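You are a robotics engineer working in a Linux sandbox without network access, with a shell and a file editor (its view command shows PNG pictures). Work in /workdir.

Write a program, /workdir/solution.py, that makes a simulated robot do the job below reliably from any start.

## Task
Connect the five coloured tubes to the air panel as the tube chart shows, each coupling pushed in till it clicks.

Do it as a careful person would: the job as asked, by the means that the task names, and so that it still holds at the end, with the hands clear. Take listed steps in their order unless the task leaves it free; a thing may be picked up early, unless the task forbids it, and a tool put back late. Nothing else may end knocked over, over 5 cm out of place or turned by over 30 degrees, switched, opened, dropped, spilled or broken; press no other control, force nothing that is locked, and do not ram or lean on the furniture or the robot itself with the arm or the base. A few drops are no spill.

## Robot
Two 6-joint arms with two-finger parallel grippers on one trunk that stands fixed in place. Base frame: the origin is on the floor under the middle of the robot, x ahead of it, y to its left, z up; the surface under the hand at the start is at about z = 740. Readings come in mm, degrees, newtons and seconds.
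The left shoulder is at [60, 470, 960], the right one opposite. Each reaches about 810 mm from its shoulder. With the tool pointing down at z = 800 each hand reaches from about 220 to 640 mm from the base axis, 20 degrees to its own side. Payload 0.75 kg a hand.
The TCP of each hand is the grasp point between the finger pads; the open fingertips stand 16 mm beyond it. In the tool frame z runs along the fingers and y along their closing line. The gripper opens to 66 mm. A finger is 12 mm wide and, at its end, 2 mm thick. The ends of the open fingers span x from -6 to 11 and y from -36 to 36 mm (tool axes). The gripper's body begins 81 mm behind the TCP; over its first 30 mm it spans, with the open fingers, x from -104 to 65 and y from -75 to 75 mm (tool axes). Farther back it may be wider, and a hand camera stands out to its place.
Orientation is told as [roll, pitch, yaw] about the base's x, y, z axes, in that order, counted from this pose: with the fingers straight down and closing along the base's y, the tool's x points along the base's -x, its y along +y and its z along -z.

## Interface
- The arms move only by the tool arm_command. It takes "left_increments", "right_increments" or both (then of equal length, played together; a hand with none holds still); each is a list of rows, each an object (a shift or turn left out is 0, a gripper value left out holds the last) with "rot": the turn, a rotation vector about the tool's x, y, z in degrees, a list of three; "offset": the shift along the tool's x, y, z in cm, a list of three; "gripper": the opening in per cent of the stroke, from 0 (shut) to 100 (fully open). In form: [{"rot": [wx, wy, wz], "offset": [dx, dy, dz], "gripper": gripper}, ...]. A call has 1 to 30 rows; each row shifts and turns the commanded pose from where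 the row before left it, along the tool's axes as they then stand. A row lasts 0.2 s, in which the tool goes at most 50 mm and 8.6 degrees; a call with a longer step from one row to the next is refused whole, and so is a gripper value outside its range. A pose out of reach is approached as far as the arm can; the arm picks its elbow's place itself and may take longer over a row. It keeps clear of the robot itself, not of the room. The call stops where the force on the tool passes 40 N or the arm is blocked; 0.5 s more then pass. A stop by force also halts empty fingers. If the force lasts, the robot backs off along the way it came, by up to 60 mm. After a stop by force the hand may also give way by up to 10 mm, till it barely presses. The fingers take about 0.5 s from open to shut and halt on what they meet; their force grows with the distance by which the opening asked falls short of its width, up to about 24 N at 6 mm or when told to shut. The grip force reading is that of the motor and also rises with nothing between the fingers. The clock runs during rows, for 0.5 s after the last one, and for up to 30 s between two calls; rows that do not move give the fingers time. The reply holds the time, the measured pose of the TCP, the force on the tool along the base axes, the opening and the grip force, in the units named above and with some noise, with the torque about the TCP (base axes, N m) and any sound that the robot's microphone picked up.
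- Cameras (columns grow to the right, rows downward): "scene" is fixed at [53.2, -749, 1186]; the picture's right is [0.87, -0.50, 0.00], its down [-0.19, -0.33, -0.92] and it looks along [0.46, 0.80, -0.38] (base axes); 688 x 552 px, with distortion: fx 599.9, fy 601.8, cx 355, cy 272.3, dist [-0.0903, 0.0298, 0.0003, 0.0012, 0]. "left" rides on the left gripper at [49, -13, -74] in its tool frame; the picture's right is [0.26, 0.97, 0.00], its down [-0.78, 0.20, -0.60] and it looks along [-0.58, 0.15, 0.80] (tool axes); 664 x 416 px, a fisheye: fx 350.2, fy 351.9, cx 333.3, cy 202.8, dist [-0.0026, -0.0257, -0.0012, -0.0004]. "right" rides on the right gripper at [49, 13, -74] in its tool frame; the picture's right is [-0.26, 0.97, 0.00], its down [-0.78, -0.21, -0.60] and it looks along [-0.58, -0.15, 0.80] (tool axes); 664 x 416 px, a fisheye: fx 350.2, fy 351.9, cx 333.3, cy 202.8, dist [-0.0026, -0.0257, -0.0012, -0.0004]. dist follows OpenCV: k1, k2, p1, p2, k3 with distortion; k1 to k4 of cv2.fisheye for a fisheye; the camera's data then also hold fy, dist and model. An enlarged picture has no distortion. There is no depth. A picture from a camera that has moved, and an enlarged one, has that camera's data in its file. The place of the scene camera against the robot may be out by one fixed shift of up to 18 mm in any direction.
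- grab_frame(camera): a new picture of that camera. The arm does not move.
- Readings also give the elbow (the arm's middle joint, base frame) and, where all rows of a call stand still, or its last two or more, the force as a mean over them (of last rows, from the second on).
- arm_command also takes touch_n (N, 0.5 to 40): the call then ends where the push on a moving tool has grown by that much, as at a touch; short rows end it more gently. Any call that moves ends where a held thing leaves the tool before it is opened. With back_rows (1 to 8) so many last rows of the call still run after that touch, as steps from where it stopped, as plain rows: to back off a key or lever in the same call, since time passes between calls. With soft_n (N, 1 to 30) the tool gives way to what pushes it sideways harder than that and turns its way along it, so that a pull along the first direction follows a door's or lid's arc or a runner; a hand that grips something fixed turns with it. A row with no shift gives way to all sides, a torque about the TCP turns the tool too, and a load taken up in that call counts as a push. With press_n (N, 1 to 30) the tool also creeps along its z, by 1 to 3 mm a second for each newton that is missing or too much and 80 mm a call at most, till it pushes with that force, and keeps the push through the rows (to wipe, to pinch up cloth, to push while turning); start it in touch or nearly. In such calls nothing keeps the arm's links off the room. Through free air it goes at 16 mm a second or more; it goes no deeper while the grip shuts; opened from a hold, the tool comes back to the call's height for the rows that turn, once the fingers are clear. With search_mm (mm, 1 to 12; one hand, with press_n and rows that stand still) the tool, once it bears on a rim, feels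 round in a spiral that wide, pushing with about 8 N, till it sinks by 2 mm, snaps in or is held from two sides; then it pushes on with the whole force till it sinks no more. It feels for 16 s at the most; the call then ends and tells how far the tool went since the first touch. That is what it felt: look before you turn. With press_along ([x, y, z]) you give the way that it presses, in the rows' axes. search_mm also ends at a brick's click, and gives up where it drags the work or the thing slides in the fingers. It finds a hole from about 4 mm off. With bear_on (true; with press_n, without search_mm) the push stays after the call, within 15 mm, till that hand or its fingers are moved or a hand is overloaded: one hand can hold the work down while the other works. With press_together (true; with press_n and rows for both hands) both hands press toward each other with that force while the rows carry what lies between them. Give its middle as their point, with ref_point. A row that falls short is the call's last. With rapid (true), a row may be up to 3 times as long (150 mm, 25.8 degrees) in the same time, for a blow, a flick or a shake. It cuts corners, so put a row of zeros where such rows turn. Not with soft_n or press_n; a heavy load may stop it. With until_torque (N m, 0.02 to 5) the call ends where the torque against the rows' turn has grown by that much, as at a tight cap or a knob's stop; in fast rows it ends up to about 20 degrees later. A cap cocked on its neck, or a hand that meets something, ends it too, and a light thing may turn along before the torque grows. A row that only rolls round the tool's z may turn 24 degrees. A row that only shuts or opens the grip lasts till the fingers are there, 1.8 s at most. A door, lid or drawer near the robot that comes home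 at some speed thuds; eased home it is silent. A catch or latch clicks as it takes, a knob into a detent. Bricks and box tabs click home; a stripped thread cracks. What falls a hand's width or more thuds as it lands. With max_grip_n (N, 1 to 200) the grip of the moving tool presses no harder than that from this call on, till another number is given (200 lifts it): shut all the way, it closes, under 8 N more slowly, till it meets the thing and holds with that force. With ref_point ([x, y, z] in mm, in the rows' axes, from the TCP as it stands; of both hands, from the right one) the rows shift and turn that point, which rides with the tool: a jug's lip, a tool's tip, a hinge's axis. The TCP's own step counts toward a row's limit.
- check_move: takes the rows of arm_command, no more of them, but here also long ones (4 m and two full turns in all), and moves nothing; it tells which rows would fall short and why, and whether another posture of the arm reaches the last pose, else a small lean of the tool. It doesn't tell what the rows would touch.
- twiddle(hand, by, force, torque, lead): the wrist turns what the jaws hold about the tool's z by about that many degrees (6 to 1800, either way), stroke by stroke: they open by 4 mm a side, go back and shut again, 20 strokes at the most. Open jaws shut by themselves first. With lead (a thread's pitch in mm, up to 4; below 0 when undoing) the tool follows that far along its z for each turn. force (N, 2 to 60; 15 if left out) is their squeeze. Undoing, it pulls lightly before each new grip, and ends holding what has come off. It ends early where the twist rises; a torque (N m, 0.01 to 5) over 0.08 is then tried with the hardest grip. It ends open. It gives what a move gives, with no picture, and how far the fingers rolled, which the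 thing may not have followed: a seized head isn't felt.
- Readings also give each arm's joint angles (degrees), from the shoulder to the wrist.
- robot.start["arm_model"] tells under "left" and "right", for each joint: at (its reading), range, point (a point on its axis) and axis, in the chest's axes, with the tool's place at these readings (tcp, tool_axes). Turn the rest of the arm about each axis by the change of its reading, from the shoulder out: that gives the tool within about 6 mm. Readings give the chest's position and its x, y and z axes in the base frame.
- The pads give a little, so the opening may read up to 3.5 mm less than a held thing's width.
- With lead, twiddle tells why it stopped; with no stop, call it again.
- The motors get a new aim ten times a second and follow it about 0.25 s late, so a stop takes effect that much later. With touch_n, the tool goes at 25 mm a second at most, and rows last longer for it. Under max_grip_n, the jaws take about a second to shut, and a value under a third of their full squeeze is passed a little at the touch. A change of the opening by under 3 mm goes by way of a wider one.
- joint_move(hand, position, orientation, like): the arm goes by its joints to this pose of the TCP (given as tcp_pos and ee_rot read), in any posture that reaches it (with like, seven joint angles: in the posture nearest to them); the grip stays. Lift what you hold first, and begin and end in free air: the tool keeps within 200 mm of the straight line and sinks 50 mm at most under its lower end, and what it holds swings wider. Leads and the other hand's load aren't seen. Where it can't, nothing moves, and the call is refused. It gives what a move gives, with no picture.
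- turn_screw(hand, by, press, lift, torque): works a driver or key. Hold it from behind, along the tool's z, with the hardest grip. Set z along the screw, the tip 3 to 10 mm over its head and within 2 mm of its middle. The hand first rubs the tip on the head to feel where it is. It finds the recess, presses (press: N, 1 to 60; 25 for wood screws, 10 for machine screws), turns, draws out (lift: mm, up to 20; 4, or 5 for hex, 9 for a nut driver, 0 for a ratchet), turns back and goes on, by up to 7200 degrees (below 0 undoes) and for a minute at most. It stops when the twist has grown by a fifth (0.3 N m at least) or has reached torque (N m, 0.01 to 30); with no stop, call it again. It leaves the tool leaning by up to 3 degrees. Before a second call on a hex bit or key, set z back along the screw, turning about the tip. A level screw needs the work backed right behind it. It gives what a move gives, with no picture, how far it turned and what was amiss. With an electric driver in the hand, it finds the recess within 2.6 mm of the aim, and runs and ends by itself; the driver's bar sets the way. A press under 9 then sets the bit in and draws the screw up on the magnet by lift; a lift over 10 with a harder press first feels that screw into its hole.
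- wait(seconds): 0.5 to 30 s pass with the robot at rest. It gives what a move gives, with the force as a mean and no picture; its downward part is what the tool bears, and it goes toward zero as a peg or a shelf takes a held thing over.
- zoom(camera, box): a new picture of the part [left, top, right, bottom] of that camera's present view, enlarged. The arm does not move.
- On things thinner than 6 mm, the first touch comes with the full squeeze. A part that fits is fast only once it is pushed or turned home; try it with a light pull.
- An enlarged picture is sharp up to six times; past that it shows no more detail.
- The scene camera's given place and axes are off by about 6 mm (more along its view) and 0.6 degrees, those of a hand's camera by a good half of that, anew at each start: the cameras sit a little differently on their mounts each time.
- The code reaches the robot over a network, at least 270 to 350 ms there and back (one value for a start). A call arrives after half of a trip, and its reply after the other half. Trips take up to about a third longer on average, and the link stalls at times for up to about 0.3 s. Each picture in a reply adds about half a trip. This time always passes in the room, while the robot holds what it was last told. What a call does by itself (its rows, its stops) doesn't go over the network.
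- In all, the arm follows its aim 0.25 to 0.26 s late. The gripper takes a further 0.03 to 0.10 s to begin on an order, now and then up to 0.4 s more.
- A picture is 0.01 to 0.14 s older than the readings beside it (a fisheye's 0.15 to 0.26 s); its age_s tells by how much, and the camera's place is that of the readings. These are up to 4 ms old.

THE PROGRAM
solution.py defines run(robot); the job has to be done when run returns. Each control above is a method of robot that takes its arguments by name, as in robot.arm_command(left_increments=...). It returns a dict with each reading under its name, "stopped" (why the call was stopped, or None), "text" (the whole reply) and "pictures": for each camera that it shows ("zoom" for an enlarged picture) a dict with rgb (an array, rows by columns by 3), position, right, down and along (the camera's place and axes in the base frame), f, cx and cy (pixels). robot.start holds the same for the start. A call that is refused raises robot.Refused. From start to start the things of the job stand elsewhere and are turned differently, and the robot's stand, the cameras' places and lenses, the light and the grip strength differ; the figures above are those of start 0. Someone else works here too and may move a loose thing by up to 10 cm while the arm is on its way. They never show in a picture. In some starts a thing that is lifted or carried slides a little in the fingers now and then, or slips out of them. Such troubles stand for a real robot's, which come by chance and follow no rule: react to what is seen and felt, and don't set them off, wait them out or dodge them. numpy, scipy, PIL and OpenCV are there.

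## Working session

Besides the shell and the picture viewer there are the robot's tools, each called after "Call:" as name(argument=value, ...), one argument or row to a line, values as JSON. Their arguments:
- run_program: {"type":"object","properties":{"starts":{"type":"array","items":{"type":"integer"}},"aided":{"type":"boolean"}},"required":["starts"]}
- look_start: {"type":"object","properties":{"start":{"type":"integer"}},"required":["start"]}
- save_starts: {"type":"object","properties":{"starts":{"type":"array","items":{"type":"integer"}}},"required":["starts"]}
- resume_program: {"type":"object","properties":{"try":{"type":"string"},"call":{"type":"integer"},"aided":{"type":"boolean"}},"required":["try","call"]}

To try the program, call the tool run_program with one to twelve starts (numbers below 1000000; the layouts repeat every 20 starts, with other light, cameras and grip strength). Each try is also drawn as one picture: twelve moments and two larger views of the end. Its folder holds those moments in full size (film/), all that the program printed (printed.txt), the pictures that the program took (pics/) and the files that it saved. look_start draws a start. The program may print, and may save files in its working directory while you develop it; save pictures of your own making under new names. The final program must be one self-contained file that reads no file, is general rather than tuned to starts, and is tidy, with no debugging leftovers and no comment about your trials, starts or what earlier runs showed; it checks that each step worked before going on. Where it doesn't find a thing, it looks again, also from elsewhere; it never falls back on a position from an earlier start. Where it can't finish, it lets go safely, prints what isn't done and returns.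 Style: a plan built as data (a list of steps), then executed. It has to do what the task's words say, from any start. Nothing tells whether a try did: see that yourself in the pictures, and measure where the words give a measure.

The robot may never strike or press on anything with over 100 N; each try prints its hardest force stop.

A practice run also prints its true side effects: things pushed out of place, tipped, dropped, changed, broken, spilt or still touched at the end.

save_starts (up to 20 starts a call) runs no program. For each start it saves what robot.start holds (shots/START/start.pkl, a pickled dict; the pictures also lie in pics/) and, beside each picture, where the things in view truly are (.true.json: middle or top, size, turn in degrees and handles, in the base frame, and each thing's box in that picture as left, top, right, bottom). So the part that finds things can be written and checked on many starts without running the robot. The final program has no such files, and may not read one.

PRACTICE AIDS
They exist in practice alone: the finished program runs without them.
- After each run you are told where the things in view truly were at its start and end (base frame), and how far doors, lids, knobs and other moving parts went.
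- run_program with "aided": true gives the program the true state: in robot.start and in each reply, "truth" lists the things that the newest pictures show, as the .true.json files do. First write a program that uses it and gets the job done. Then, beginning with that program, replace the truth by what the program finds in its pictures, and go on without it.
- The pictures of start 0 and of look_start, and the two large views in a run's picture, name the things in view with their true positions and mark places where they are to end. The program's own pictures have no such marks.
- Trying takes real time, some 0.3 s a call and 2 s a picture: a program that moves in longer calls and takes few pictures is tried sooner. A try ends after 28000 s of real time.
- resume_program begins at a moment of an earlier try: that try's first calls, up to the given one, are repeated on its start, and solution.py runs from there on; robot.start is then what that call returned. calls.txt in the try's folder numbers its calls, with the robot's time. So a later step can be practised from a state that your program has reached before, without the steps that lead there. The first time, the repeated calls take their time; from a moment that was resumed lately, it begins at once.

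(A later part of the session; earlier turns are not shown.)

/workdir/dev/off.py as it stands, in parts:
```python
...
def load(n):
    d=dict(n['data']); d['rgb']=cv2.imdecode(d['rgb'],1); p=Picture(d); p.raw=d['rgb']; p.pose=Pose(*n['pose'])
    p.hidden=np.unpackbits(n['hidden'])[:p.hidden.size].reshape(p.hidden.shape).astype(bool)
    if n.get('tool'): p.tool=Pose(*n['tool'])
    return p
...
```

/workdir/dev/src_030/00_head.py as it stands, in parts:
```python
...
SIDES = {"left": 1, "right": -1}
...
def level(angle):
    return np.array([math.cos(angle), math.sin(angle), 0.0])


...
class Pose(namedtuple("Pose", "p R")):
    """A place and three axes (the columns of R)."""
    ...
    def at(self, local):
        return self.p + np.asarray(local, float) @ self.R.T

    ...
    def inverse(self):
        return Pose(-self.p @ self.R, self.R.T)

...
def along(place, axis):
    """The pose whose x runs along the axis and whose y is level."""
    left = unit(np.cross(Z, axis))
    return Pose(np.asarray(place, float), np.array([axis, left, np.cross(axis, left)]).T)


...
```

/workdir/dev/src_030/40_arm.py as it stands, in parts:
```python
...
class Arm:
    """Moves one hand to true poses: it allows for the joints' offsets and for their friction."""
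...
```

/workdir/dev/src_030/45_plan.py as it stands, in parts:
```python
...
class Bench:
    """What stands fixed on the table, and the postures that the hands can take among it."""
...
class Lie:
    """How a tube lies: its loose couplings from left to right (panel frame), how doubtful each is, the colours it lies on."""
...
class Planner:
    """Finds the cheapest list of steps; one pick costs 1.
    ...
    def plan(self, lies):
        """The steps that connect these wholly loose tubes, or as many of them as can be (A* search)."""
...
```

View /workdir/v/a.png

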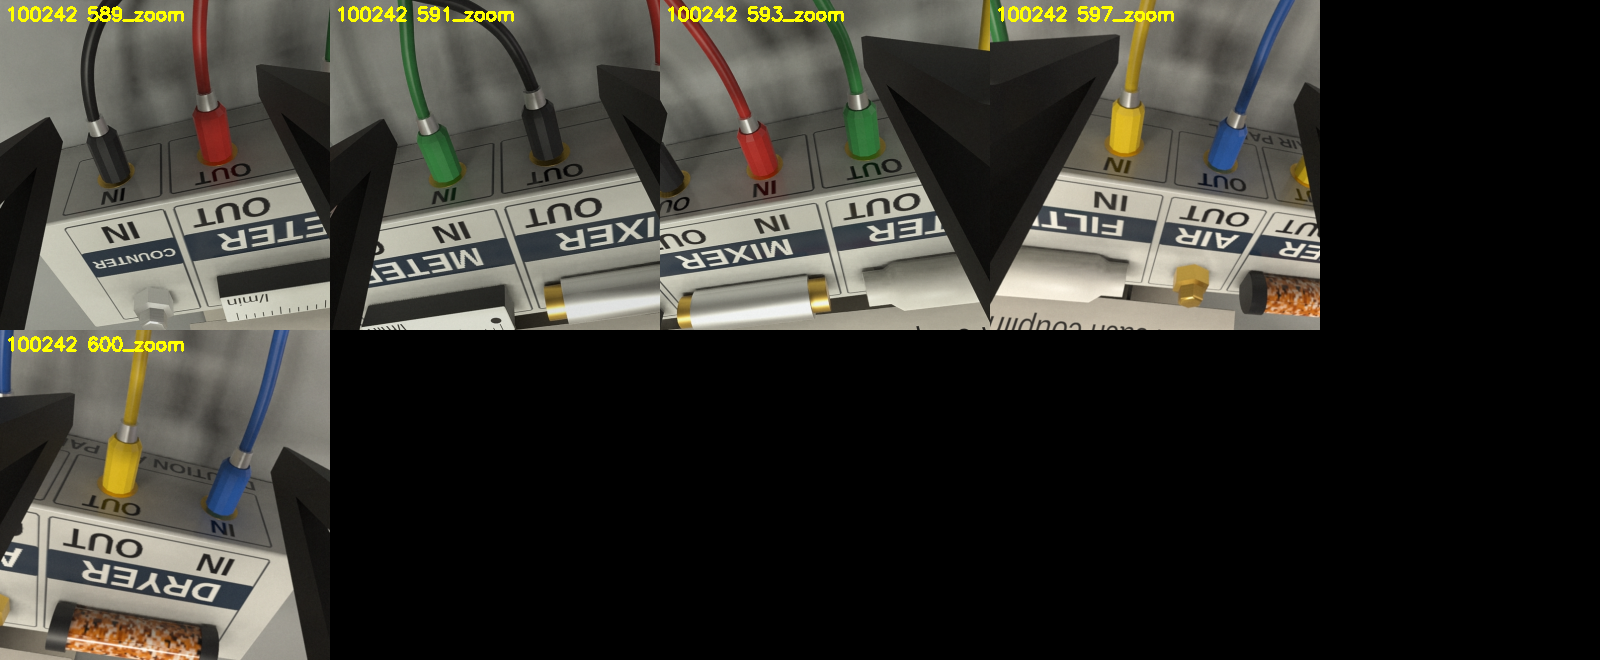

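Call:
run_program(
  starts=[100410,100431,100452,100473,100494,100515,100536,100557,100578,100599],
)

```text
start 100410: the program ran to its end; ended at 979 s after 595 calls; force stops 0; side effects: none; picture: runs/031_start100410/film.png
truly, at the start (base frame, mm): blue tube middle [348.0, 34.0, 744.0]; blue coupling middle [437.0, 97.0, 748.0], turned -76.0 degrees; blue coupling middle [456.0, 19.0, 748.0], turned -76.0 degrees; yellow tube middle [324.0, -164.0, 747.0]; yellow coupling middle [418.0, -108.0, 749.0], turned -80.0 degrees; yellow coupling middle [431.0, -193.0, 748.0], turned -84.0 degrees; green tube middle [409.0, 232.0, 744.0]; green coupling middle [517.0, 219.0, 748.0], turned -118.0 degrees; green coupling middle [479.0, 149.0, 748.0], turned -118.0 degrees; red tube middle [370.0, -359.0, 744.0]; red coupling middle [474.0, -392.0, 748.0], turned -129.0 degrees; red coupling middle [423.0, -454.0, 748.0], turned -129.0 degrees; black tube middle [381.0, -97.0, 744.0]; black coupling middle [480.0, -45.0, 748.0], turned -83.0 degrees; black coupling middle [484.0, -126.0, 748.0], turned -82.0 degrees
truly, at the end (base frame, mm): blue tube middle [438.0, 91.0, 771.0]; blue coupling middle [538.0, 147.0, 780.0], turned -89.0 degrees; blue coupling middle [538.0, 37.0, 780.0], turned -90.0 degrees; yellow tube middle [439.0, 37.0, 769.0]; yellow coupling middle [538.0, 92.0, 780.0], turned -90.0 degrees; yellow coupling middle [538.0, -18.0, 780.0], turned -89.0 degrees; green tube middle [442.0, -156.0, 771.0]; green coupling middle [538.0, -73.0, 780.0], turned -89.0 degrees; green coupling middle [538.0, -237.0, 780.0], turned -91.0 degrees; red tube middle [453.0, -212.0, 779.0]; red coupling middle [538.0,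 -292.0, 780.0], turned -92.0 degrees; red coupling middle [538.0, -128.0, 780.0], turned -89.0 degrees; black tube middle [444.0, -265.0, 764.0]; black coupling middle [538.0, -183.0, 780.0], turned -88.0 degrees; black coupling middle [538.0, -347.0, 780.0], turned -91.0 degrees
black tube: clicked into COUNTER IN
black tube: clicked into MIXER OUT
yellow tube: clicked into DRYER OUT
yellow tube: clicked into FILTER IN
blue tube: clicked into AIR OUT
blue tube: clicked into DRYER IN
green tube: clicked into METER IN
green tube: clicked into FILTER OUT
red tube: clicked into METER OUT
red tube: clicked into MIXER IN
All five tubes are connected.

start 100431: the program ran to its end; ended at 876 s after 533 calls; force stops 0; side effects: none; picture: runs/031_start100431/film.png
truly, at the start (base frame, mm): blue tube middle [438.0, 266.0, 751.0]; blue coupling middle [523.0, 191.0, 749.0], turned -153.0 degrees; blue coupling middle [429.0, 154.0, 749.0], turned -162.0 degrees; yellow tube middle [397.0, -12.0, 744.0]; yellow coupling middle [505.0, -1.0, 748.0], turned -106.0 degrees; yellow coupling middle [483.0, -78.0, 748.0], turned -106.0 degrees; green tube middle [397.0, 276.0, 744.0]; green coupling middle [456.0, 364.0, 748.0], turned -57.0 degrees; green coupling middle [504.0, 303.0, 748.0], turned -56.0 degrees; red tube middle [333.0, -167.0, 744.0]; red coupling middle [442.0, -159.0, 748.0], turned -108.0 degrees; red coupling middle [417.0, -235.0, 748.0], turned -108.0 degrees; black tube middle [347.0, 59.0, 746.0]; black coupling middle [456.0, 46.0, 748.0], turned -117.0 degrees; black coupling middle [418.0, -21.0, 749.0], turned -116.0 degrees; tube chart middle [785.0, 61.0, 903.0], turned -88.0 degrees
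truly, at the end (base frame, mm): blue tube middle [438.0, 193.0, 768.0]; blue coupling middle [538.0, 247.0, 780.0], turned -90.0 degrees; blue coupling middle [538.0, 138.0, 780.0], turned -90.0 degrees; yellow tube middle [438.0, 138.0, 770.0]; yellow coupling middle [538.0, 193.0, 780.0], turned -90.0 degrees; yellow coupling middle [538.0, 82.0, 780.0], turned -90.0 degrees; green tube middle [442.0, -55.0, 771.0]; green coupling middle [538.0, 27.0, 780.0], turned -89.0 degrees; green coupling middle [538.0, -137.0, 780.0], turned -91.0 degrees; red tube middle [443.0, -110.0, 768.0]; red coupling middle [538.0, -28.0, 780.0], turned -89.0 degrees; red coupling middle [538.0, -192.0, 780.0], turned -90.0 degrees; black tube middle [453.0, -165.0, 772.0]; black coupling middle [538.0, -247.0, 780.0], turned -93.0 degrees; black coupling middle [538.0, -83.0, 780.0], turned -89.0 degrees
blue tube: clicked into DRYER IN
blue tube: clicked into AIR OUT
yellow tube: clicked into DRYER OUT
yellow tube: clicked into FILTER IN
green tube: clicked into METER IN
green tube: clicked into FILTER OUT
red tube: clicked into METER OUT
red tube: clicked into MIXER IN
black tube: clicked into COUNTER IN
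black tube: clicked into MIXER OUT
All five tubes are connected.

start 100452: the program ran to its end; ended at 841 s after 544 calls; force stops 0; side effects: none; picture: runs/031_start100452/film.png
truly, at the start (base frame, mm): blue tube middle [392.0, 104.0, 744.0]; blue coupling middle [476.0, 174.0, 748.0], turned -72.0 degrees; blue coupling middle [501.0, 98.0, 748.0], turned -72.0 degrees; yellow tube middle [381.0, -158.0, 744.0]; yellow coupling middle [478.0, -108.0, 748.0], turned -84.0 degrees; yellow coupling middle [486.0, -187.0, 748.0], turned -84.0 degrees; green tube middle [435.0, 303.0, 744.0]; green coupling middle [498.0, 392.0, 748.0], turned -57.0 degrees; green coupling middle [542.0, 325.0, 748.0], turned -57.0 degrees; red tube middle [421.0, -383.0, 744.0]; red coupling middle [511.0, -322.0, 748.0], turned -77.0 degrees; red coupling middle [529.0, -400.0, 748.0], turned -77.0 degrees; black tube middle [355.0, -3.0, 744.0]; black coupling middle [455.0, 39.0, 748.0], turned -89.0 degrees; black coupling middle [456.0, -41.0, 748.0], turned -89.0 degrees
truly, at the end (base frame, mm): blue tube middle [439.0, 193.0, 767.0]; blue coupling middle [538.0, 248.0, 780.0], turned -90.0 degrees; blue coupling middle [538.0, 137.0, 780.0], turned -90.0 degrees; yellow tube middle [439.0, 137.0, 768.0]; yellow coupling middle [538.0, 192.0, 780.0], turned -90.0 degrees; yellow coupling middle [538.0, 82.0, 780.0], turned -89.0 degrees; green tube middle [444.0, -55.0, 765.0]; green coupling middle [538.0, 27.0, 780.0], turned -90.0 degrees; green coupling middle [538.0, -137.0, 780.0], turned -91.0 degrees; red tube middle [453.0, -114.0, 780.0]; red coupling middle [538.0, -192.0, 780.0], turned -93.0 degrees; red coupling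 middle [538.0, -28.0, 780.0], turned -89.0 degrees; black tube middle [442.0, -163.0, 767.0]; black coupling middle [538.0, -83.0, 780.0], turned -89.0 degrees; black coupling middle [537.0, -247.0, 780.0], turned -91.0 degrees
blue tube: clicked into DRYER IN
blue tube: clicked into AIR OUT
yellow tube: clicked into DRYER OUT
yellow tube: clicked into FILTER IN
green tube: clicked into FILTER OUT
green tube: clicked into METER IN
black tube: clicked into MIXER OUT
black tube: clicked into COUNTER IN
red tube: clicked into METER OUT
red tube: clicked into MIXER IN
All five tubes are connected.

start 100473: the program ran to its end; ended at 877 s after 543 calls; force stops 0; side effects: none; picture: runs/031_start100473/film.png
truly, at the start (base frame, mm): blue tube middle [262.0, 2.0, 744.0]; blue coupling middle [365.0, 39.0, 748.0], turned -92.0 degrees; blue coupling middle [363.0, -41.0, 748.0], turned -91.0 degrees; yellow tube middle [313.0, -220.0, 744.0]; yellow coupling middle [402.0, -157.0, 748.0], turned -76.0 degrees; yellow coupling middle [421.0, -234.0, 748.0], turned -76.0 degrees; green tube middle [308.0, 279.0, 744.0]; green coupling middle [414.0, 300.0, 748.0], turned -100.0 degrees; green coupling middle [400.0, 222.0, 748.0], turned -100.0 degrees; red tube middle [284.0, -404.0, 744.0]; red coupling middle [372.0, -340.0, 748.0], turned -75.0 degrees; red coupling middle [392.0, -417.0, 748.0], turned -75.0 degrees; black tube middle [345.0, 3.0, 749.0]; black coupling middle [448.0, 24.0, 748.0], turned -102.0 degrees; black coupling middle [433.0, -55.0, 748.0], turned -101.0 degrees
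truly, at the end (base frame, mm): blue tube middle [388.0, 143.0, 769.0]; blue coupling middle [488.0, 197.0, 780.0], turned -90.0 degrees; blue coupling middle [488.0, 88.0, 780.0], turned -90.0 degrees; yellow tube middle [388.0, 87.0, 770.0]; yellow coupling middle [488.0, 142.0, 780.0], turned -90.0 degrees; yellow coupling middle [488.0, 32.0, 780.0], turned -90.0 degrees; green tube middle [393.0, -105.0, 767.0]; green coupling middle [488.0, -23.0, 780.0], turned -89.0 degrees; green coupling middle [488.0, -187.0, 780.0], turned -91.0 degrees; red tube middle [393.0, -160.0, 771.0]; red coupling middle [488.0, -78.0, 780.0], turned -90.0 degrees; red coupling middle [488.0, -242.0, 780.0], turned -91.0 degrees; black tube middle [405.0, -215.0, 774.0]; black coupling middle [488.0, -297.0, 780.0], turned -91.0 degrees; black coupling middle [488.0, -133.0, 780.0], turned -90.0 degrees
blue tube: clicked into DRYER IN
blue tube: clicked into AIR OUT
yellow tube: clicked into DRYER OUT
yellow tube: clicked into FILTER IN
green tube: clicked into METER IN
green tube: clicked into FILTER OUT
red tube: clicked into METER OUT
red tube: clicked into MIXER IN
black tube: clicked into COUNTER IN
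black tube: clicked into MIXER OUT
All five tubes are connected.

start 100494: the program ran to its end; ended at 911 s after 549 calls; force stops 0; side effects: none; picture: runs/031_start100494/film.png
truly, at the start (base frame, mm): blue tube middle [277.0, 40.0, 747.0]; blue coupling middle [381.0, 83.0, 748.0], turned -90.0 degrees; blue coupling middle [374.0, -19.0, 749.0], turned -100.0 degrees; yellow tube middle [385.0, -135.0, 744.0]; yellow coupling middle [478.0, -77.0, 748.0], turned -80.0 degrees; yellow coupling middle [492.0, -156.0, 748.0], turned -80.0 degrees; green tube middle [400.0, 308.0, 744.0]; green coupling middle [503.0, 344.0, 748.0], turned -92.0 degrees; green coupling middle [500.0, 265.0, 748.0], turned -92.0 degrees; red tube middle [433.0, -377.0, 744.0]; red coupling middle [514.0, -304.0, 748.0], turned -70.0 degrees; red coupling middle [542.0, -379.0, 748.0], turned -70.0 degrees; black tube middle [339.0, 4.0, 744.0]; black coupling middle [440.0, 44.0, 748.0], turned -91.0 degrees; black coupling middle [439.0, -37.0, 748.0], turned -89.0 degrees
truly, at the end (base frame, mm): blue tube middle [438.0, 193.0, 768.0]; blue coupling middle [538.0, 247.0, 780.0], turned -90.0 degrees; blue coupling middle [537.0, 137.0, 780.0], turned -90.0 degrees; yellow tube middle [438.0, 137.0, 771.0]; yellow coupling middle [538.0, 192.0, 780.0], turned -90.0 degrees; yellow coupling middle [538.0, 82.0, 780.0], turned -90.0 degrees; green tube middle [443.0, -55.0, 766.0]; green coupling middle [538.0, 27.0, 780.0], turned -89.0 degrees; green coupling middle [538.0, -137.0, 780.0], turned -91.0 degrees; red tube middle [454.0, -114.0, 780.0]; red coupling middle [538.0, -192.0, 780.0], turned -92.0 degrees; red coupling middle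 [538.0, -28.0, 780.0], turned -89.0 degrees; black tube middle [443.0, -163.0, 768.0]; black coupling middle [538.0, -83.0, 780.0], turned -89.0 degrees; black coupling middle [538.0, -247.0, 780.0], turned -91.0 degrees
blue tube: clicked into DRYER IN
blue tube: clicked into AIR OUT
yellow tube: clicked into DRYER OUT
yellow tube: clicked into FILTER IN
green tube: clicked into METER IN
green tube: clicked into FILTER OUT
black tube: clicked into MIXER OUT
black tube: clicked into COUNTER IN
red tube: clicked into METER OUT
red tube: clicked into MIXER IN
All five tubes are connected.

start 100515: the program ran to its end; ended at 859 s after 526 calls; force stops 0; side effects: none; picture: runs/031_start100515/film.png
truly, at the start (base frame, mm): blue tube middle [321.0, 74.0, 744.0]; blue coupling middle [380.0, 166.0, 748.0], turned -55.0 degrees; blue coupling middle [428.0, 100.0, 748.0], turned -55.0 degrees; yellow tube middle [337.0, -211.0, 744.0]; yellow coupling middle [399.0, -122.0, 748.0], turned -56.0 degrees; yellow coupling middle [444.0, -188.0, 748.0], turned -56.0 degrees; green tube middle [278.0, 315.0, 744.0]; green coupling middle [384.0, 341.0, 748.0], turned -98.0 degrees; green coupling middle [372.0, 261.0, 748.0], turned -98.0 degrees; red tube middle [316.0, -327.0, 744.0]; red coupling middle [412.0, -275.0, 748.0], turned -83.0 degrees; red coupling middle [421.0, -354.0, 748.0], turned -83.0 degrees; black tube middle [305.0, -76.0, 749.0]; black coupling middle [400.0, -57.0, 750.0], turned 118.0 degrees; black coupling middle [399.0, -83.0, 749.0], turned 69.0 degrees
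truly, at the end (base frame, mm): blue tube middle [388.0, 193.0, 769.0]; blue coupling middle [488.0, 247.0, 780.0], turned -89.0 degrees; blue coupling middle [488.0, 138.0, 780.0], turned -90.0 degrees; yellow tube middle [388.0, 137.0, 770.0]; yellow coupling middle [488.0, 193.0, 780.0], turned -90.0 degrees; yellow coupling middle [488.0, 82.0, 780.0], turned -90.0 degrees; green tube middle [393.0, -55.0, 768.0]; green coupling middle [488.0, 27.0, 780.0], turned -89.0 degrees; green coupling middle [488.0, -137.0, 780.0], turned -91.0 degrees; red tube middle [392.0, -109.0, 770.0]; red coupling middle [488.0, -28.0, 780.0], turned -89.0 degrees; red coupling middle [488.0, -192.0, 780.0], turned -91.0 degrees; black tube middle [404.0, -165.0, 778.0]; black coupling middle [488.0, -83.0, 780.0], turned 91.0 degrees; black coupling middle [488.0, -246.0, 780.0], turned 87.0 degrees
blue tube: clicked into DRYER IN
blue tube: clicked into AIR OUT
yellow tube: clicked into DRYER OUT
yellow tube: clicked into FILTER IN
red tube: clicked into MIXER IN
red tube: clicked into METER OUT
green tube: clicked into FILTER OUT
green tube: clicked into METER IN
black tube: clicked into COUNTER IN
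black tube: clicked into MIXER OUT
All five tubes are connected.

start 100536: the program ran to its end; ended at 1534 s after 853 calls; force stops 0; side effects: none; picture: runs/031_start100536/film.png
truly, at the start (base frame, mm): blue tube middle [293.0, 91.0, 744.0]; blue coupling middle [393.0, 135.0, 748.0], turned -87.0 degrees; blue coupling middle [396.0, 55.0, 748.0], turned -87.0 degrees; yellow tube middle [296.0, -216.0, 749.0]; yellow coupling middle [393.0, -204.0, 750.0], turned 113.0 degrees; yellow coupling middle [390.0, -230.0, 749.0], turned 65.0 degrees; green tube middle [371.0, 291.0, 744.0]; green coupling middle [480.0, 290.0, 748.0], turned -112.0 degrees; green coupling middle [450.0, 216.0, 748.0], turned -112.0 degrees; red tube middle [348.0, -290.0, 744.0]; red coupling middle [455.0, -274.0, 748.0], turned -103.0 degrees; red coupling middle [437.0, -352.0, 748.0], turned -103.0 degrees; black tube middle [315.0, -94.0, 744.0]; black coupling middle [398.0, -28.0, 748.0], turned -73.0 degrees; black coupling middle [421.0, -89.0, 748.0], turned -66.0 degrees; tube chart middle [736.0, 34.0, 903.0], turned -89.0 degrees
truly, at the end (base frame, mm): blue tube middle [387.0, 141.0, 773.0]; blue coupling middle [487.0, 198.0, 780.0], turned -89.0 degrees; blue coupling middle [488.0, 87.0, 780.0], turned -89.0 degrees; yellow tube middle [388.0, 88.0, 773.0]; yellow coupling middle [488.0, 33.0, 780.0], turned 90.0 degrees; yellow coupling middle [488.0, 143.0, 780.0], turned 90.0 degrees; green tube middle [296.0, 35.0, 744.0]; green coupling middle [377.0, 119.0, 748.0], turned -67.0 degrees; green coupling middle [408.0, -2.0, 748.0], turned -86.0 degrees; red tube middle [393.0, -159.0, 767.0]; red coupling middle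 [488.0, -78.0, 780.0], turned -89.0 degrees; red coupling middle [488.0, -242.0, 780.0], turned -91.0 degrees; black tube middle [393.0, -216.0, 770.0]; black coupling middle [488.0, -132.0, 780.0], turned -89.0 degrees; black coupling middle [488.0, -297.0, 780.0], turned -90.0 degrees
yellow tube: another tube is in the fingers' way
yellow tube: clicked into DRYER OUT
yellow tube: another tube is in the fingers' way
yellow tube: clicked into FILTER IN
blue tube: clicked into AIR OUT
blue tube: clicked into DRYER IN
red tube: clicked into MIXER IN
red tube: clicked into METER OUT
black tube: clicked into COUNTER IN
black tube: clicked into MIXER OUT
Not done: green tube to FILTER OUT, green tube to METER IN

start 100557: the program ran to its end; ended at 937 s after 562 calls; force stops 0; side effects: none; picture: runs/031_start100557/film.png
truly, at the start (base frame, mm): blue tube middle [383.0, 42.0, 744.0]; blue coupling middle [482.0, 89.0, 748.0], turned -86.0 degrees; blue coupling middle [487.0, 9.0, 748.0], turned -86.0 degrees; yellow tube middle [340.0, -243.0, 744.0]; yellow coupling middle [441.0, -203.0, 748.0], turned -90.0 degrees; yellow coupling middle [441.0, -283.0, 748.0], turned -90.0 degrees; green tube middle [338.0, 174.0, 744.0]; green coupling middle [435.0, 224.0, 748.0], turned -84.0 degrees; green coupling middle [443.0, 144.0, 748.0], turned -84.0 degrees; red tube middle [298.0, -406.0, 744.0]; red coupling middle [381.0, -335.0, 748.0], turned -71.0 degrees; red coupling middle [407.0, -411.0, 748.0], turned -71.0 degrees; black tube middle [352.0, -82.0, 744.0]; black coupling middle [460.0, -72.0, 748.0], turned -106.0 degrees; black coupling middle [438.0, -148.0, 748.0], turned -106.0 degrees
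truly, at the end (base frame, mm): blue tube middle [439.0, 93.0, 767.0]; blue coupling middle [538.0, 148.0, 780.0], turned -90.0 degrees; blue coupling middle [538.0, 38.0, 780.0], turned -90.0 degrees; yellow tube middle [438.0, 37.0, 770.0]; yellow coupling middle [538.0, 93.0, 780.0], turned -89.0 degrees; yellow coupling middle [538.0, -17.0, 780.0], turned -90.0 degrees; green tube middle [442.0, -155.0, 769.0]; green coupling middle [538.0, -73.0, 780.0], turned -89.0 degrees; green coupling middle [538.0, -237.0, 780.0], turned -91.0 degrees; red tube middle [443.0, -210.0, 768.0]; red coupling middle [538.0, -127.0, 780.0], turned -90.0 degrees; red coupling middle [539.0, -292.0, 780.0], turned -90.0 degrees; black tube middle [453.0, -265.0, 772.0]; black coupling middle [538.0, -346.0, 780.0], turned -93.0 degrees; black coupling middle [537.0, -183.0, 780.0], turned -88.0 degrees
blue tube: clicked into DRYER IN
blue tube: clicked into AIR OUT
yellow tube: clicked into DRYER OUT
yellow tube: clicked into FILTER IN
green tube: clicked into METER IN
green tube: clicked into FILTER OUT
red tube: clicked into METER OUT
red tube: clicked into MIXER IN
black tube: clicked into COUNTER IN
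black tube: clicked into MIXER OUT
All five tubes are connected.

start 100578: the program ran to its end; ended at 925 s after 548 calls; force stops 0; side effects: none; picture: runs/031_start100578/film.png
truly, at the start (base frame, mm): blue tube middle [366.0, 13.0, 744.0]; blue coupling middle [459.0, 70.0, 748.0], turned -80.0 degrees; blue coupling middle [472.0, -9.0, 748.0], turned -80.0 degrees; yellow tube middle [331.0, -352.0, 745.0]; yellow coupling middle [390.0, -262.0, 748.0], turned -55.0 degrees; yellow coupling middle [437.0, -325.0, 748.0], turned -54.0 degrees; green tube middle [431.0, 191.0, 744.0]; green coupling middle [521.0, 251.0, 748.0], turned -78.0 degrees; green coupling middle [538.0, 173.0, 748.0], turned -78.0 degrees; red tube middle [322.0, -513.0, 744.0]; red coupling middle [394.0, -430.0, 748.0], turned -62.0 degrees; red coupling middle [431.0, -501.0, 748.0], turned -62.0 degrees; black tube middle [391.0, -243.0, 744.0]; black coupling middle [471.0, -170.0, 748.0], turned -69.0 degrees; black coupling middle [499.0, -245.0, 748.0], turned -69.0 degrees
truly, at the end (base frame, mm): blue tube middle [450.0, 43.0, 773.0]; blue coupling middle [538.0, -12.0, 780.0], turned -92.0 degrees; blue coupling middle [538.0, 97.0, 780.0], turned -88.0 degrees; yellow tube middle [439.0, -14.0, 766.0]; yellow coupling middle [538.0, 43.0, 780.0], turned -90.0 degrees; yellow coupling middle [538.0, -68.0, 780.0], turned -90.0 degrees; green tube middle [443.0, -207.0, 767.0]; green coupling middle [538.0, -123.0, 780.0], turned -89.0 degrees; green coupling middle [538.0, -287.0, 780.0], turned -91.0 degrees; red tube middle [455.0, -256.0, 780.0]; red coupling middle [538.0, -342.0, 780.0], turned -91.0 degrees; red coupling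 middle [538.0, -179.0, 780.0], turned -87.0 degrees; black tube middle [443.0, -315.0, 765.0]; black coupling middle [538.0, -233.0, 780.0], turned -89.0 degrees; black coupling middle [538.0, -397.0, 780.0], turned -91.0 degrees
black tube: clicked into MIXER OUT
black tube: clicked into COUNTER IN
green tube: clicked into METER IN
green tube: clicked into FILTER OUT
red tube: clicked into MIXER IN
red tube: clicked into METER OUT
yellow tube: clicked into FILTER IN
yellow tube: clicked into DRYER OUT
blue tube: clicked into DRYER IN
blue tube: clicked into AIR OUT
All five tubes are connected.

start 100599: the program ran to its end; ended at 872 s after 532 calls; force stops 0; side effects: none; picture: runs/031_start100599/film.png
truly, at the start (base frame, mm): blue tube middle [299.0, 187.0, 744.0]; blue coupling middle [403.0, 221.0, 748.0], turned -93.0 degrees; blue coupling middle [398.0, 141.0, 748.0], turned -93.0 degrees; yellow tube middle [295.0, -173.0, 744.0]; yellow coupling middle [366.0, -105.0, 748.0], turned -67.0 degrees; yellow coupling middle [381.0, -120.0, 748.0], turned -39.0 degrees; green tube middle [346.0, 338.0, 744.0]; green coupling middle [439.0, 394.0, 748.0], turned -81.0 degrees; green coupling middle [452.0, 315.0, 748.0], turned -81.0 degrees; red tube middle [338.0, -280.0, 744.0]; red coupling middle [443.0, -266.0, 748.0], turned -105.0 degrees; red coupling middle [431.0, -337.0, 748.0], turned -101.0 degrees; black tube middle [333.0, -21.0, 744.0]; black coupling middle [425.0, 37.0, 748.0], turned -80.0 degrees; black coupling middle [439.0, -42.0, 748.0], turned -80.0 degrees; tube chart middle [731.0, -77.0, 903.0], turned -89.0 degrees
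truly, at the end (base frame, mm): blue tube middle [388.0, 193.0, 768.0]; blue coupling middle [488.0, 247.0, 780.0], turned -89.0 degrees; blue coupling middle [487.0, 138.0, 780.0], turned -90.0 degrees; yellow tube middle [388.0, 138.0, 770.0]; yellow coupling middle [488.0, 192.0, 780.0], turned -89.0 degrees; yellow coupling middle [487.0, 83.0, 780.0], turned -90.0 degrees; green tube middle [394.0, -55.0, 767.0]; green coupling middle [488.0, 27.0, 780.0], turned -89.0 degrees; green coupling middle [488.0, -137.0, 780.0], turned -90.0 degrees; red tube middle [392.0, -110.0, 769.0]; red coupling middle [488.0, -28.0, 780.0], turned -89.0 degrees; red coupling middle [488.0, -192.0, 780.0], turned -91.0 degrees; black tube middle [404.0, -165.0, 773.0]; black coupling middle [488.0, -246.0, 780.0], turned -93.0 degrees; black coupling middle [488.0, -83.0, 780.0], turned -88.0 degrees
blue tube: clicked into DRYER IN
blue tube: clicked into AIR OUT
yellow tube: clicked into DRYER OUT
yellow tube: clicked into FILTER IN
red tube: clicked into MIXER IN
red tube: clicked into METER OUT
green tube: clicked into FILTER OUT
green tube: clicked into METER IN
black tube: clicked into COUNTER IN
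black tube: clicked into MIXER OUT
All five tubes are connected.
```

```bash
cd /workdir && cmp solution.py dev/final_030.py && echo same; ls runs/031_start100536/pics | grep png | tr '\n' ' '; cat dev/pp.py; cat dev/build.sh dev/mk.sh
```

```text
same
000_left.png 000_right.png 000_scene.png 004_right.png 006_right.png 010_left.png 013_left.png 015_left.png 018_left.png 020_left.png 023_left.png 025_left.png 028_left.png 032_right.png 034_right.png 037_right.png 039_right.png 042_right.png 044_right.png 047_right.png 049_right.png 052_right.png 055_right.png 057_right.png 060_right.png 064_left.png 067_left.png 069_left.png 072_left.png 074_zoom.png 077_zoom.png 095_left.png 098_left.png 101_right.png 105_zoom.png 107_zoom.png 125_left.png 129_right.png 131_right.png 135_zoom.png 137_zoom.png 154_left.png 157_right.png 160_right.png 163_zoom.png 165_zoom.png 182_left.png 186_right.png 188_right.png 191_zoom.png 194_zoom.png 210_left.png 213_right.png 216_right.png 219_zoom.png 221_zoom.png 238_left.png 241_right.png 243_right.png 246_zoom.png 249_zoom.png 265_left.png 268_right.png 270_right.png 274_zoom.png 276_zoom.png 292_left.png 295_right.png 297_right.png 301_zoom.png 303_zoom.png 319_left.png 322_right.png 324_right.png 327_zoom.png 329_zoom.png 345_left.png 348_right.png 351_right.png 354_zoom.png 356_zoom.png 372_left.png 375_right.png 377_right.png 380_zoom.png 382_zoom.png 398_left.png 401_right.png 403_right.png 407_zoom.png 409_zoom.png 424_left.png 428_right.png 430_right.png 433_zoom.png 435_zoom.png 451_left.png 454_right.png 456_right.png 459_zoom.png 461_zoom.png 477_left.png 480_right.png 482_right.png 484_zoom.png 486_zoom.png 502_right.png 505_left.png 507_zoom.png 509_zoom.png 512_left.png 515_right.png 517_right.png 519_right.png 522_zoom.png 524_zoom.png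 540_right.png 543_left.png 545_zoom.png 548_zoom.png 559_zoom.png 585_left.png 587_zoom.png 589_zoom.png 592_left.png 594_left.png 607_left.png 609_zoom.png 611_zoom.png 622_zoom.png 648_left.png 651_right.png 654_zoom.png 656_zoom.png 668_zoom.png 694_left.png 696_zoom.png 698_zoom.png 709_zoom.png 737_right.png 739_right.png 741_zoom.png 743_zoom.png 755_zoom.png 779_right.png 781_zoom.png 783_zoom.png 794_zoom.png 796_zoom.png 822_right.png 824_zoom.png 826_zoom.png 837_zoom.png 865_right.png 867_zoom.png 869_zoom.png 879_zoom.png 902_zoom.png 904_zoom.png 906_zoom.png 910_zoom.png 912_zoom.png import sys,cv2,numpy as np,glob
ims=[]
for run,names in eval(sys.argv[1]):
    for n in names:
        f=glob.glob(f'runs/{run}/pics/{n:03d}_*.png')[0] if isinstance(n,int) else glob.glob(f'runs/{run}/{n}*')[0]
        im=cv2.imread(f); im=cv2.resize(im,(round(im.shape[1]*330/im.shape[0]),330),interpolation=cv2.INTER_AREA)
        cv2.putText(im,f"{run[9:]} {f.split('/')[-1][:-4]}",(5,20),0,0.6,(0,255,255),2); ims.append(im)
W=1600; rows=[[]]
for im in ims:
    if sum(i.shape[1] for i in rows[-1])+im.shape[1]>W: rows.append([])
    rows[-1].append(im)
out=np.zeros((330*len(rows),W,3),np.uint8)
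for k,r in enumerate(rows):
    x=np.hstack(r); out[330*k:330*k+330,:x.shape[1]]=x
cv2.imwrite(sys.argv[2] if len(sys.argv)>2 else 'v/a.png',out)
#!/bin/bash
cd /workdir
if [ "$1" = final ]; then cat src/[0-5]*.py | grep -v '# DEV$' > solution.py; else cat src/[0-4]*.py dev/rec.py src/5*.py > solution.py; fi
python3 -c "import ast;ast.parse(open('solution.py').read())" && wc -l solution.py
#!/bin/bash
# build an experiment: dev build + an extra file that redefines run
cd /workdir; dev/build.sh >/dev/null; cat $1 >> solution.py; python3 -c "import ast;ast.parse(open('solution.py').read())" && echo built
```

View /workdir/runs/031_start100536/film.png

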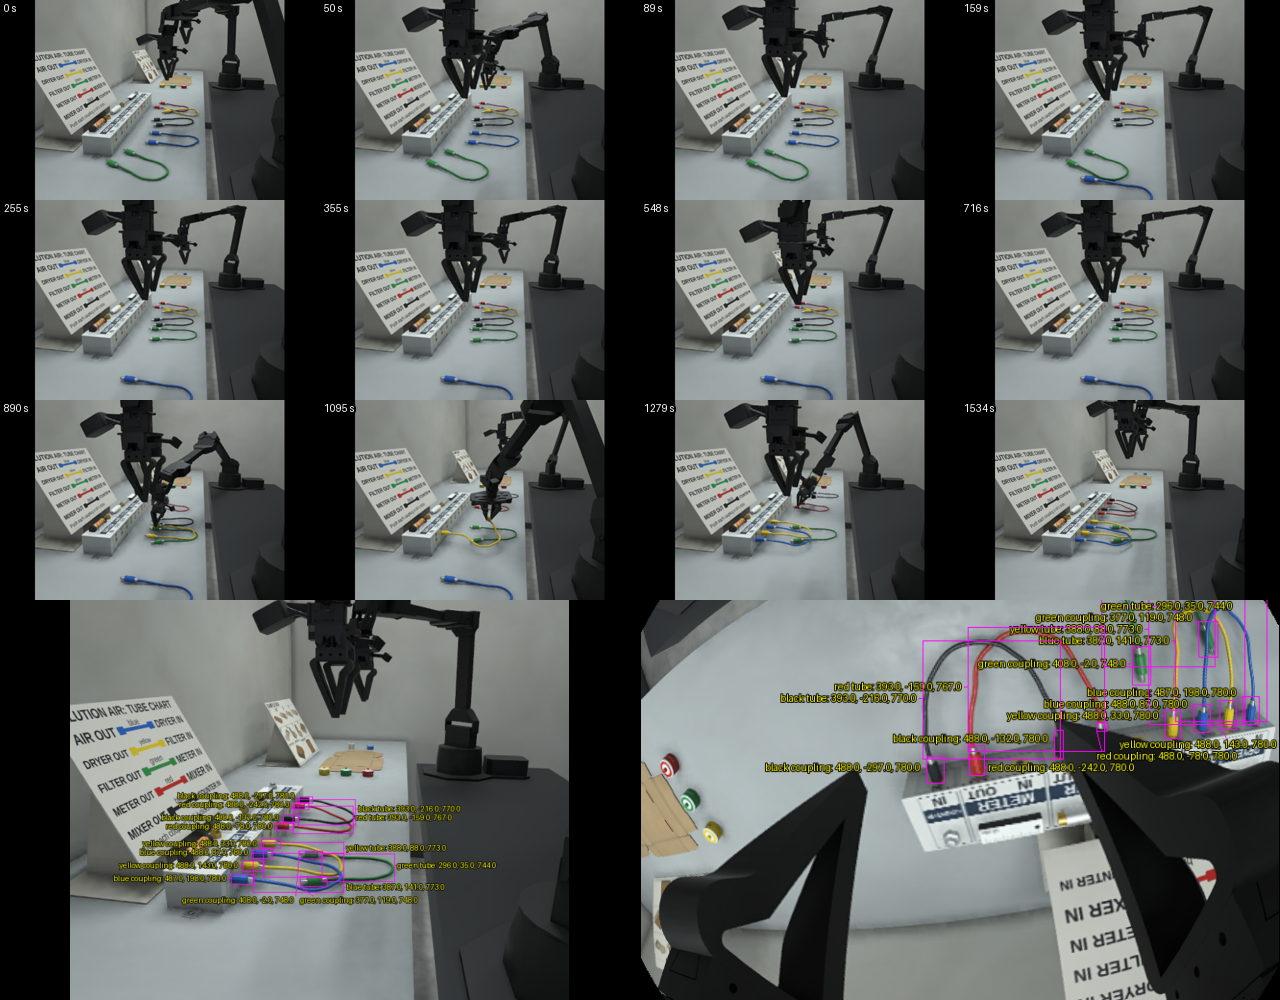

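```bash
cd /workdir && python3 dev/pp.py "[('031_start100536',[125,129,131,135,137,154,157,160,163,165,182,186,188,191])]" v/a.png; cat dev/off.py; cat dev/t24.py
```

```text
import glob,sys,pickle
sys.path.insert(0,'/workdir/dev'); from sheet import sheet
for _f in sorted(glob.glob('/workdir/src/[0-4]*.py')): exec(open(_f).read())
np.set_printoptions(precision=1,suppress=True,linewidth=220)
def notes(run): return pickle.load(open(f'/workdir/runs/{run}/notes.pkl','rb'))
def load(n):
    d=dict(n['data']); d['rgb']=cv2.imdecode(d['rgb'],1); p=Picture(d); p.raw=d['rgb']; p.pose=Pose(*n['pose'])
    p.hidden=np.unpackbits(n['hidden'])[:p.hidden.size].reshape(p.hidden.shape).astype(bool)
    if n.get('tool'): p.tool=Pose(*n['tool'])
    return p
def bgr(p,gain=1.0): return np.clip(p.raw[...,::-1]*gain,0,255).astype(np.uint8).copy()
def draw(im,p,pose,col=(0,255,0)):
    for uv in p.project(pose.at(outline(pose.local(p.pose.p))[0])): cv2.circle(im,tuple(uv.round().astype(int)),1,col,-1)
def true_of(n,colour):
    out=[]
    for t in n['truth'] or []:
        if t['name']==colour+' coupling':
            a,b=np.radians(t['yaw']+90),np.radians(t['tilt']); out.append((np.array(t['centre']),np.array([np.cos(a)*np.sin(b),np.sin(a)*np.sin(b),np.cos(b)])))
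    return out
exec(open('dev/off.py').read())
import time
LOG=[]
def dbg(*a): LOG.append(a)
class R: pass
L=pickle.load(open('dev/layouts.pkl','rb'))
for S in map(int,sys.argv[1:] or range(20)):
    s=pickle.load(open(f'shots/{S}/start.pkl','rb')); r=R(); r.start=s
    arms=[Arm(r,h) for h in SIDES]; panel=Pose(*L[S]['panel']).shifted(10*X); b=Bench(arms,panel); b.room={1:590,-1:680}
    lies={}
    for c,ends in L[S]['ends'].items():
        E=[panel.inverse()@along(p,d*np.sign(d[0])) for p,d in ends]; left=np.cross(Z,sum(e.R[:,0] for e in E))
        lies[c]=Lie(sorted(E,key=lambda e:-e.at(-60*X)@left))
    t=time.time(); P=Planner(b); steps=P.plan(lies)
    print(S,f"{time.time()-t:.1f}s cost {LOG[-1][2]:.1f} n {LOG[-1][3]}:",' '.join(f"{s.colour[:3]}{s.arm.hand[0].upper()}"+(f"{s.port}" if s.port is not None else f"@{s.spot:.0f}")+{0:"",1:"<",-1:">"}[s.mate] for s in steps))
```

View /workdir/v/a.png

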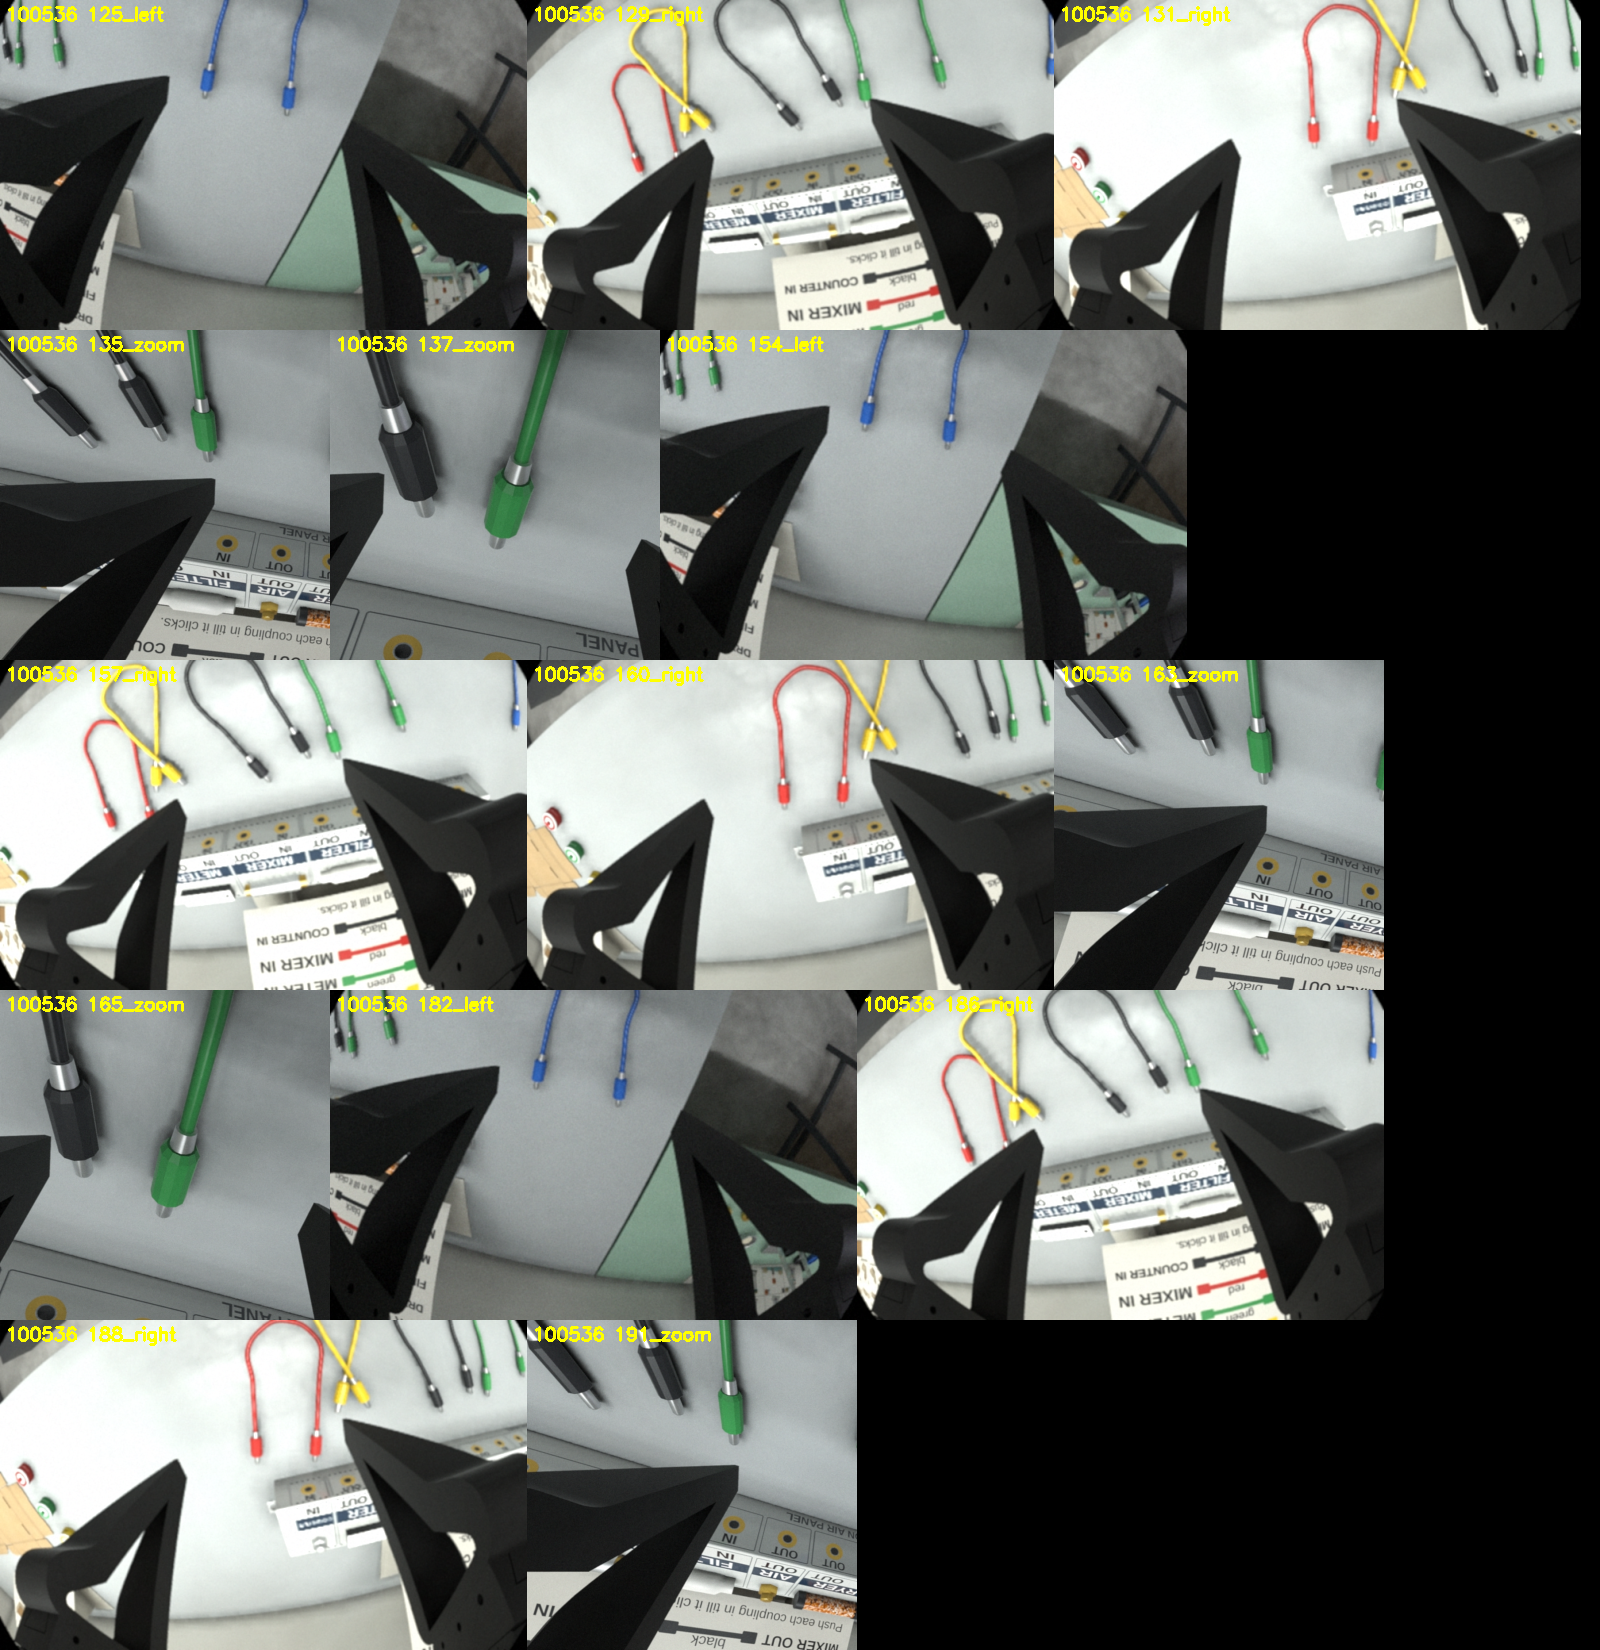

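```bash
cd /workdir && cat > dev/t33.py <<'E'
exec(open('dev/off.py').read())
LOG=[]
def dbg(*a): LOG.append(a)
class R: pass
s=pickle.load(open('shots/16/start.pkl','rb')); r=R(); r.start=s
arms=[Arm(r,h) for h in SIDES]; panel=Pose(np.array([500.,-50,740]),np.eye(3)); b=Bench(arms,panel); b.room={1:590,-1:680}
T={'green':[(377,119,23),(408,-2,4)],'black':[(398,-28,17),(421,-89,24)],'yellow':[(393,-204,23),(390,-230,-25)],'red':[(455,-274,-13),(437,-352,-13)],'blue':[(395,455,0),(400,355,0)]}
lies={}
for c,ends in T.items():
    E=[panel.inverse()@along([x,y,748],level(math.radians(h))) for x,y,h in ends]; left=np.cross(Z,sum(e.R[:,0] for e in E))
    lies[c]=Lie(sorted(E,key=lambda e:-e.at(-60*X)@left),lies_on=['red'] if c=='yellow' else [])
    print(c,np.round(lies[c].span))
steps=Planner(b).plan(lies)
print(LOG[-1],' '.join(f"{s.colour[:3]}{s.arm.hand[0].upper()}"+(f"{s.port}" if s.port is not None else f"@{s.spot:.0f}")+{0:"",1:"<",-1:">"}[s.mate] for s in steps))
E
python3 dev/t33.py; cat dev/t30.py; sed -n 1,16p src/45_plan.py
```

```text
green [ 46. 169.]
black [-77.  22.]
yellow [-183. -147.]
red [-302. -209.]
blue [405. 505.]
('    plan', 0, np.float64(10.08818847891886), 1189) greL@100< yelR@200< blaR9< blaR6 greR7< greR4 redR5< redR8 yelL3< yelL1 bluL2< bluL0
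import re,glob,sys,numpy as np,collections
rows=collections.defaultdict(list)
for f in sorted(sum([glob.glob(f'runs/{p}_*/dbg.txt') for p in sys.argv[1:]],[])):
    first={}; seated=set(); last=None
    for l in open(f):
        m=re.search(r'MOVE (\w+) (\w+) \[([^\]]*)\] (-?\d+) port (\w+) spot (\S+) mate (-?\d)',l)
        if m:
            c,h,p,hd,port,spot,mate=m.groups(); p=np.array(p.split(),float); mate=int(mate)
            last=(c,port)
            if port!='None' and mate: first[c]=(int(port),mate,h,frozenset(seated))
            elif mate==0 and c in first:
                pt,mt,h0,s=first.pop(c); y=(4.5-pt)*55
                rows[(c,pt,mt,h0[0],tuple(sorted(q for q in s if abs(q-pt)<=4)))].append((f[5:].split('/')[0].replace('_start','/'),p[0],mt*(p[1]-y),mt*int(hd)))
        if 'push True' in l and last and last[1]!='None': seated.add(int(last[1]))
for k,v in sorted(rows.items()):
    print(k,' '.join(f"{b:.0f}" +(f"[{n} x{a:.0f} {c}d]" if b<95 else '') for n,a,b,c in sorted(v,key=lambda r:r[2])))

# ---------------------------------------------------------------- postures and the plan

class Bench:
    """What stands fixed on the table, and the postures that the hands can take among it."""

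    LEANS, LOOSE_LEANS, ROLLS = range(12, 37, 4), range(-16, 37, 6), range(-30, 31, 3)
    GRIP_AT = -3.5

    def __init__(self, arms, panel):
        self.arms, self.panel, self.seated = arms, panel, frozenset()
        self.inward, self.left = panel.R.T[:2]
        self.room = {1: 2 * PANEL_HALF, -1: 2 * PANEL_HALF}
        across = np.linspace(-PANEL_HALF, PANEL_HALF, 60)
        self.casing = np.vstack([lattice([0], across, np.linspace(8, PANEL_HEIGHT, 6)),
                                 lattice([25], across, [PANEL_HEIGHT]), lattice([50, 75, PANEL_DEPTH], across, [92]),
```

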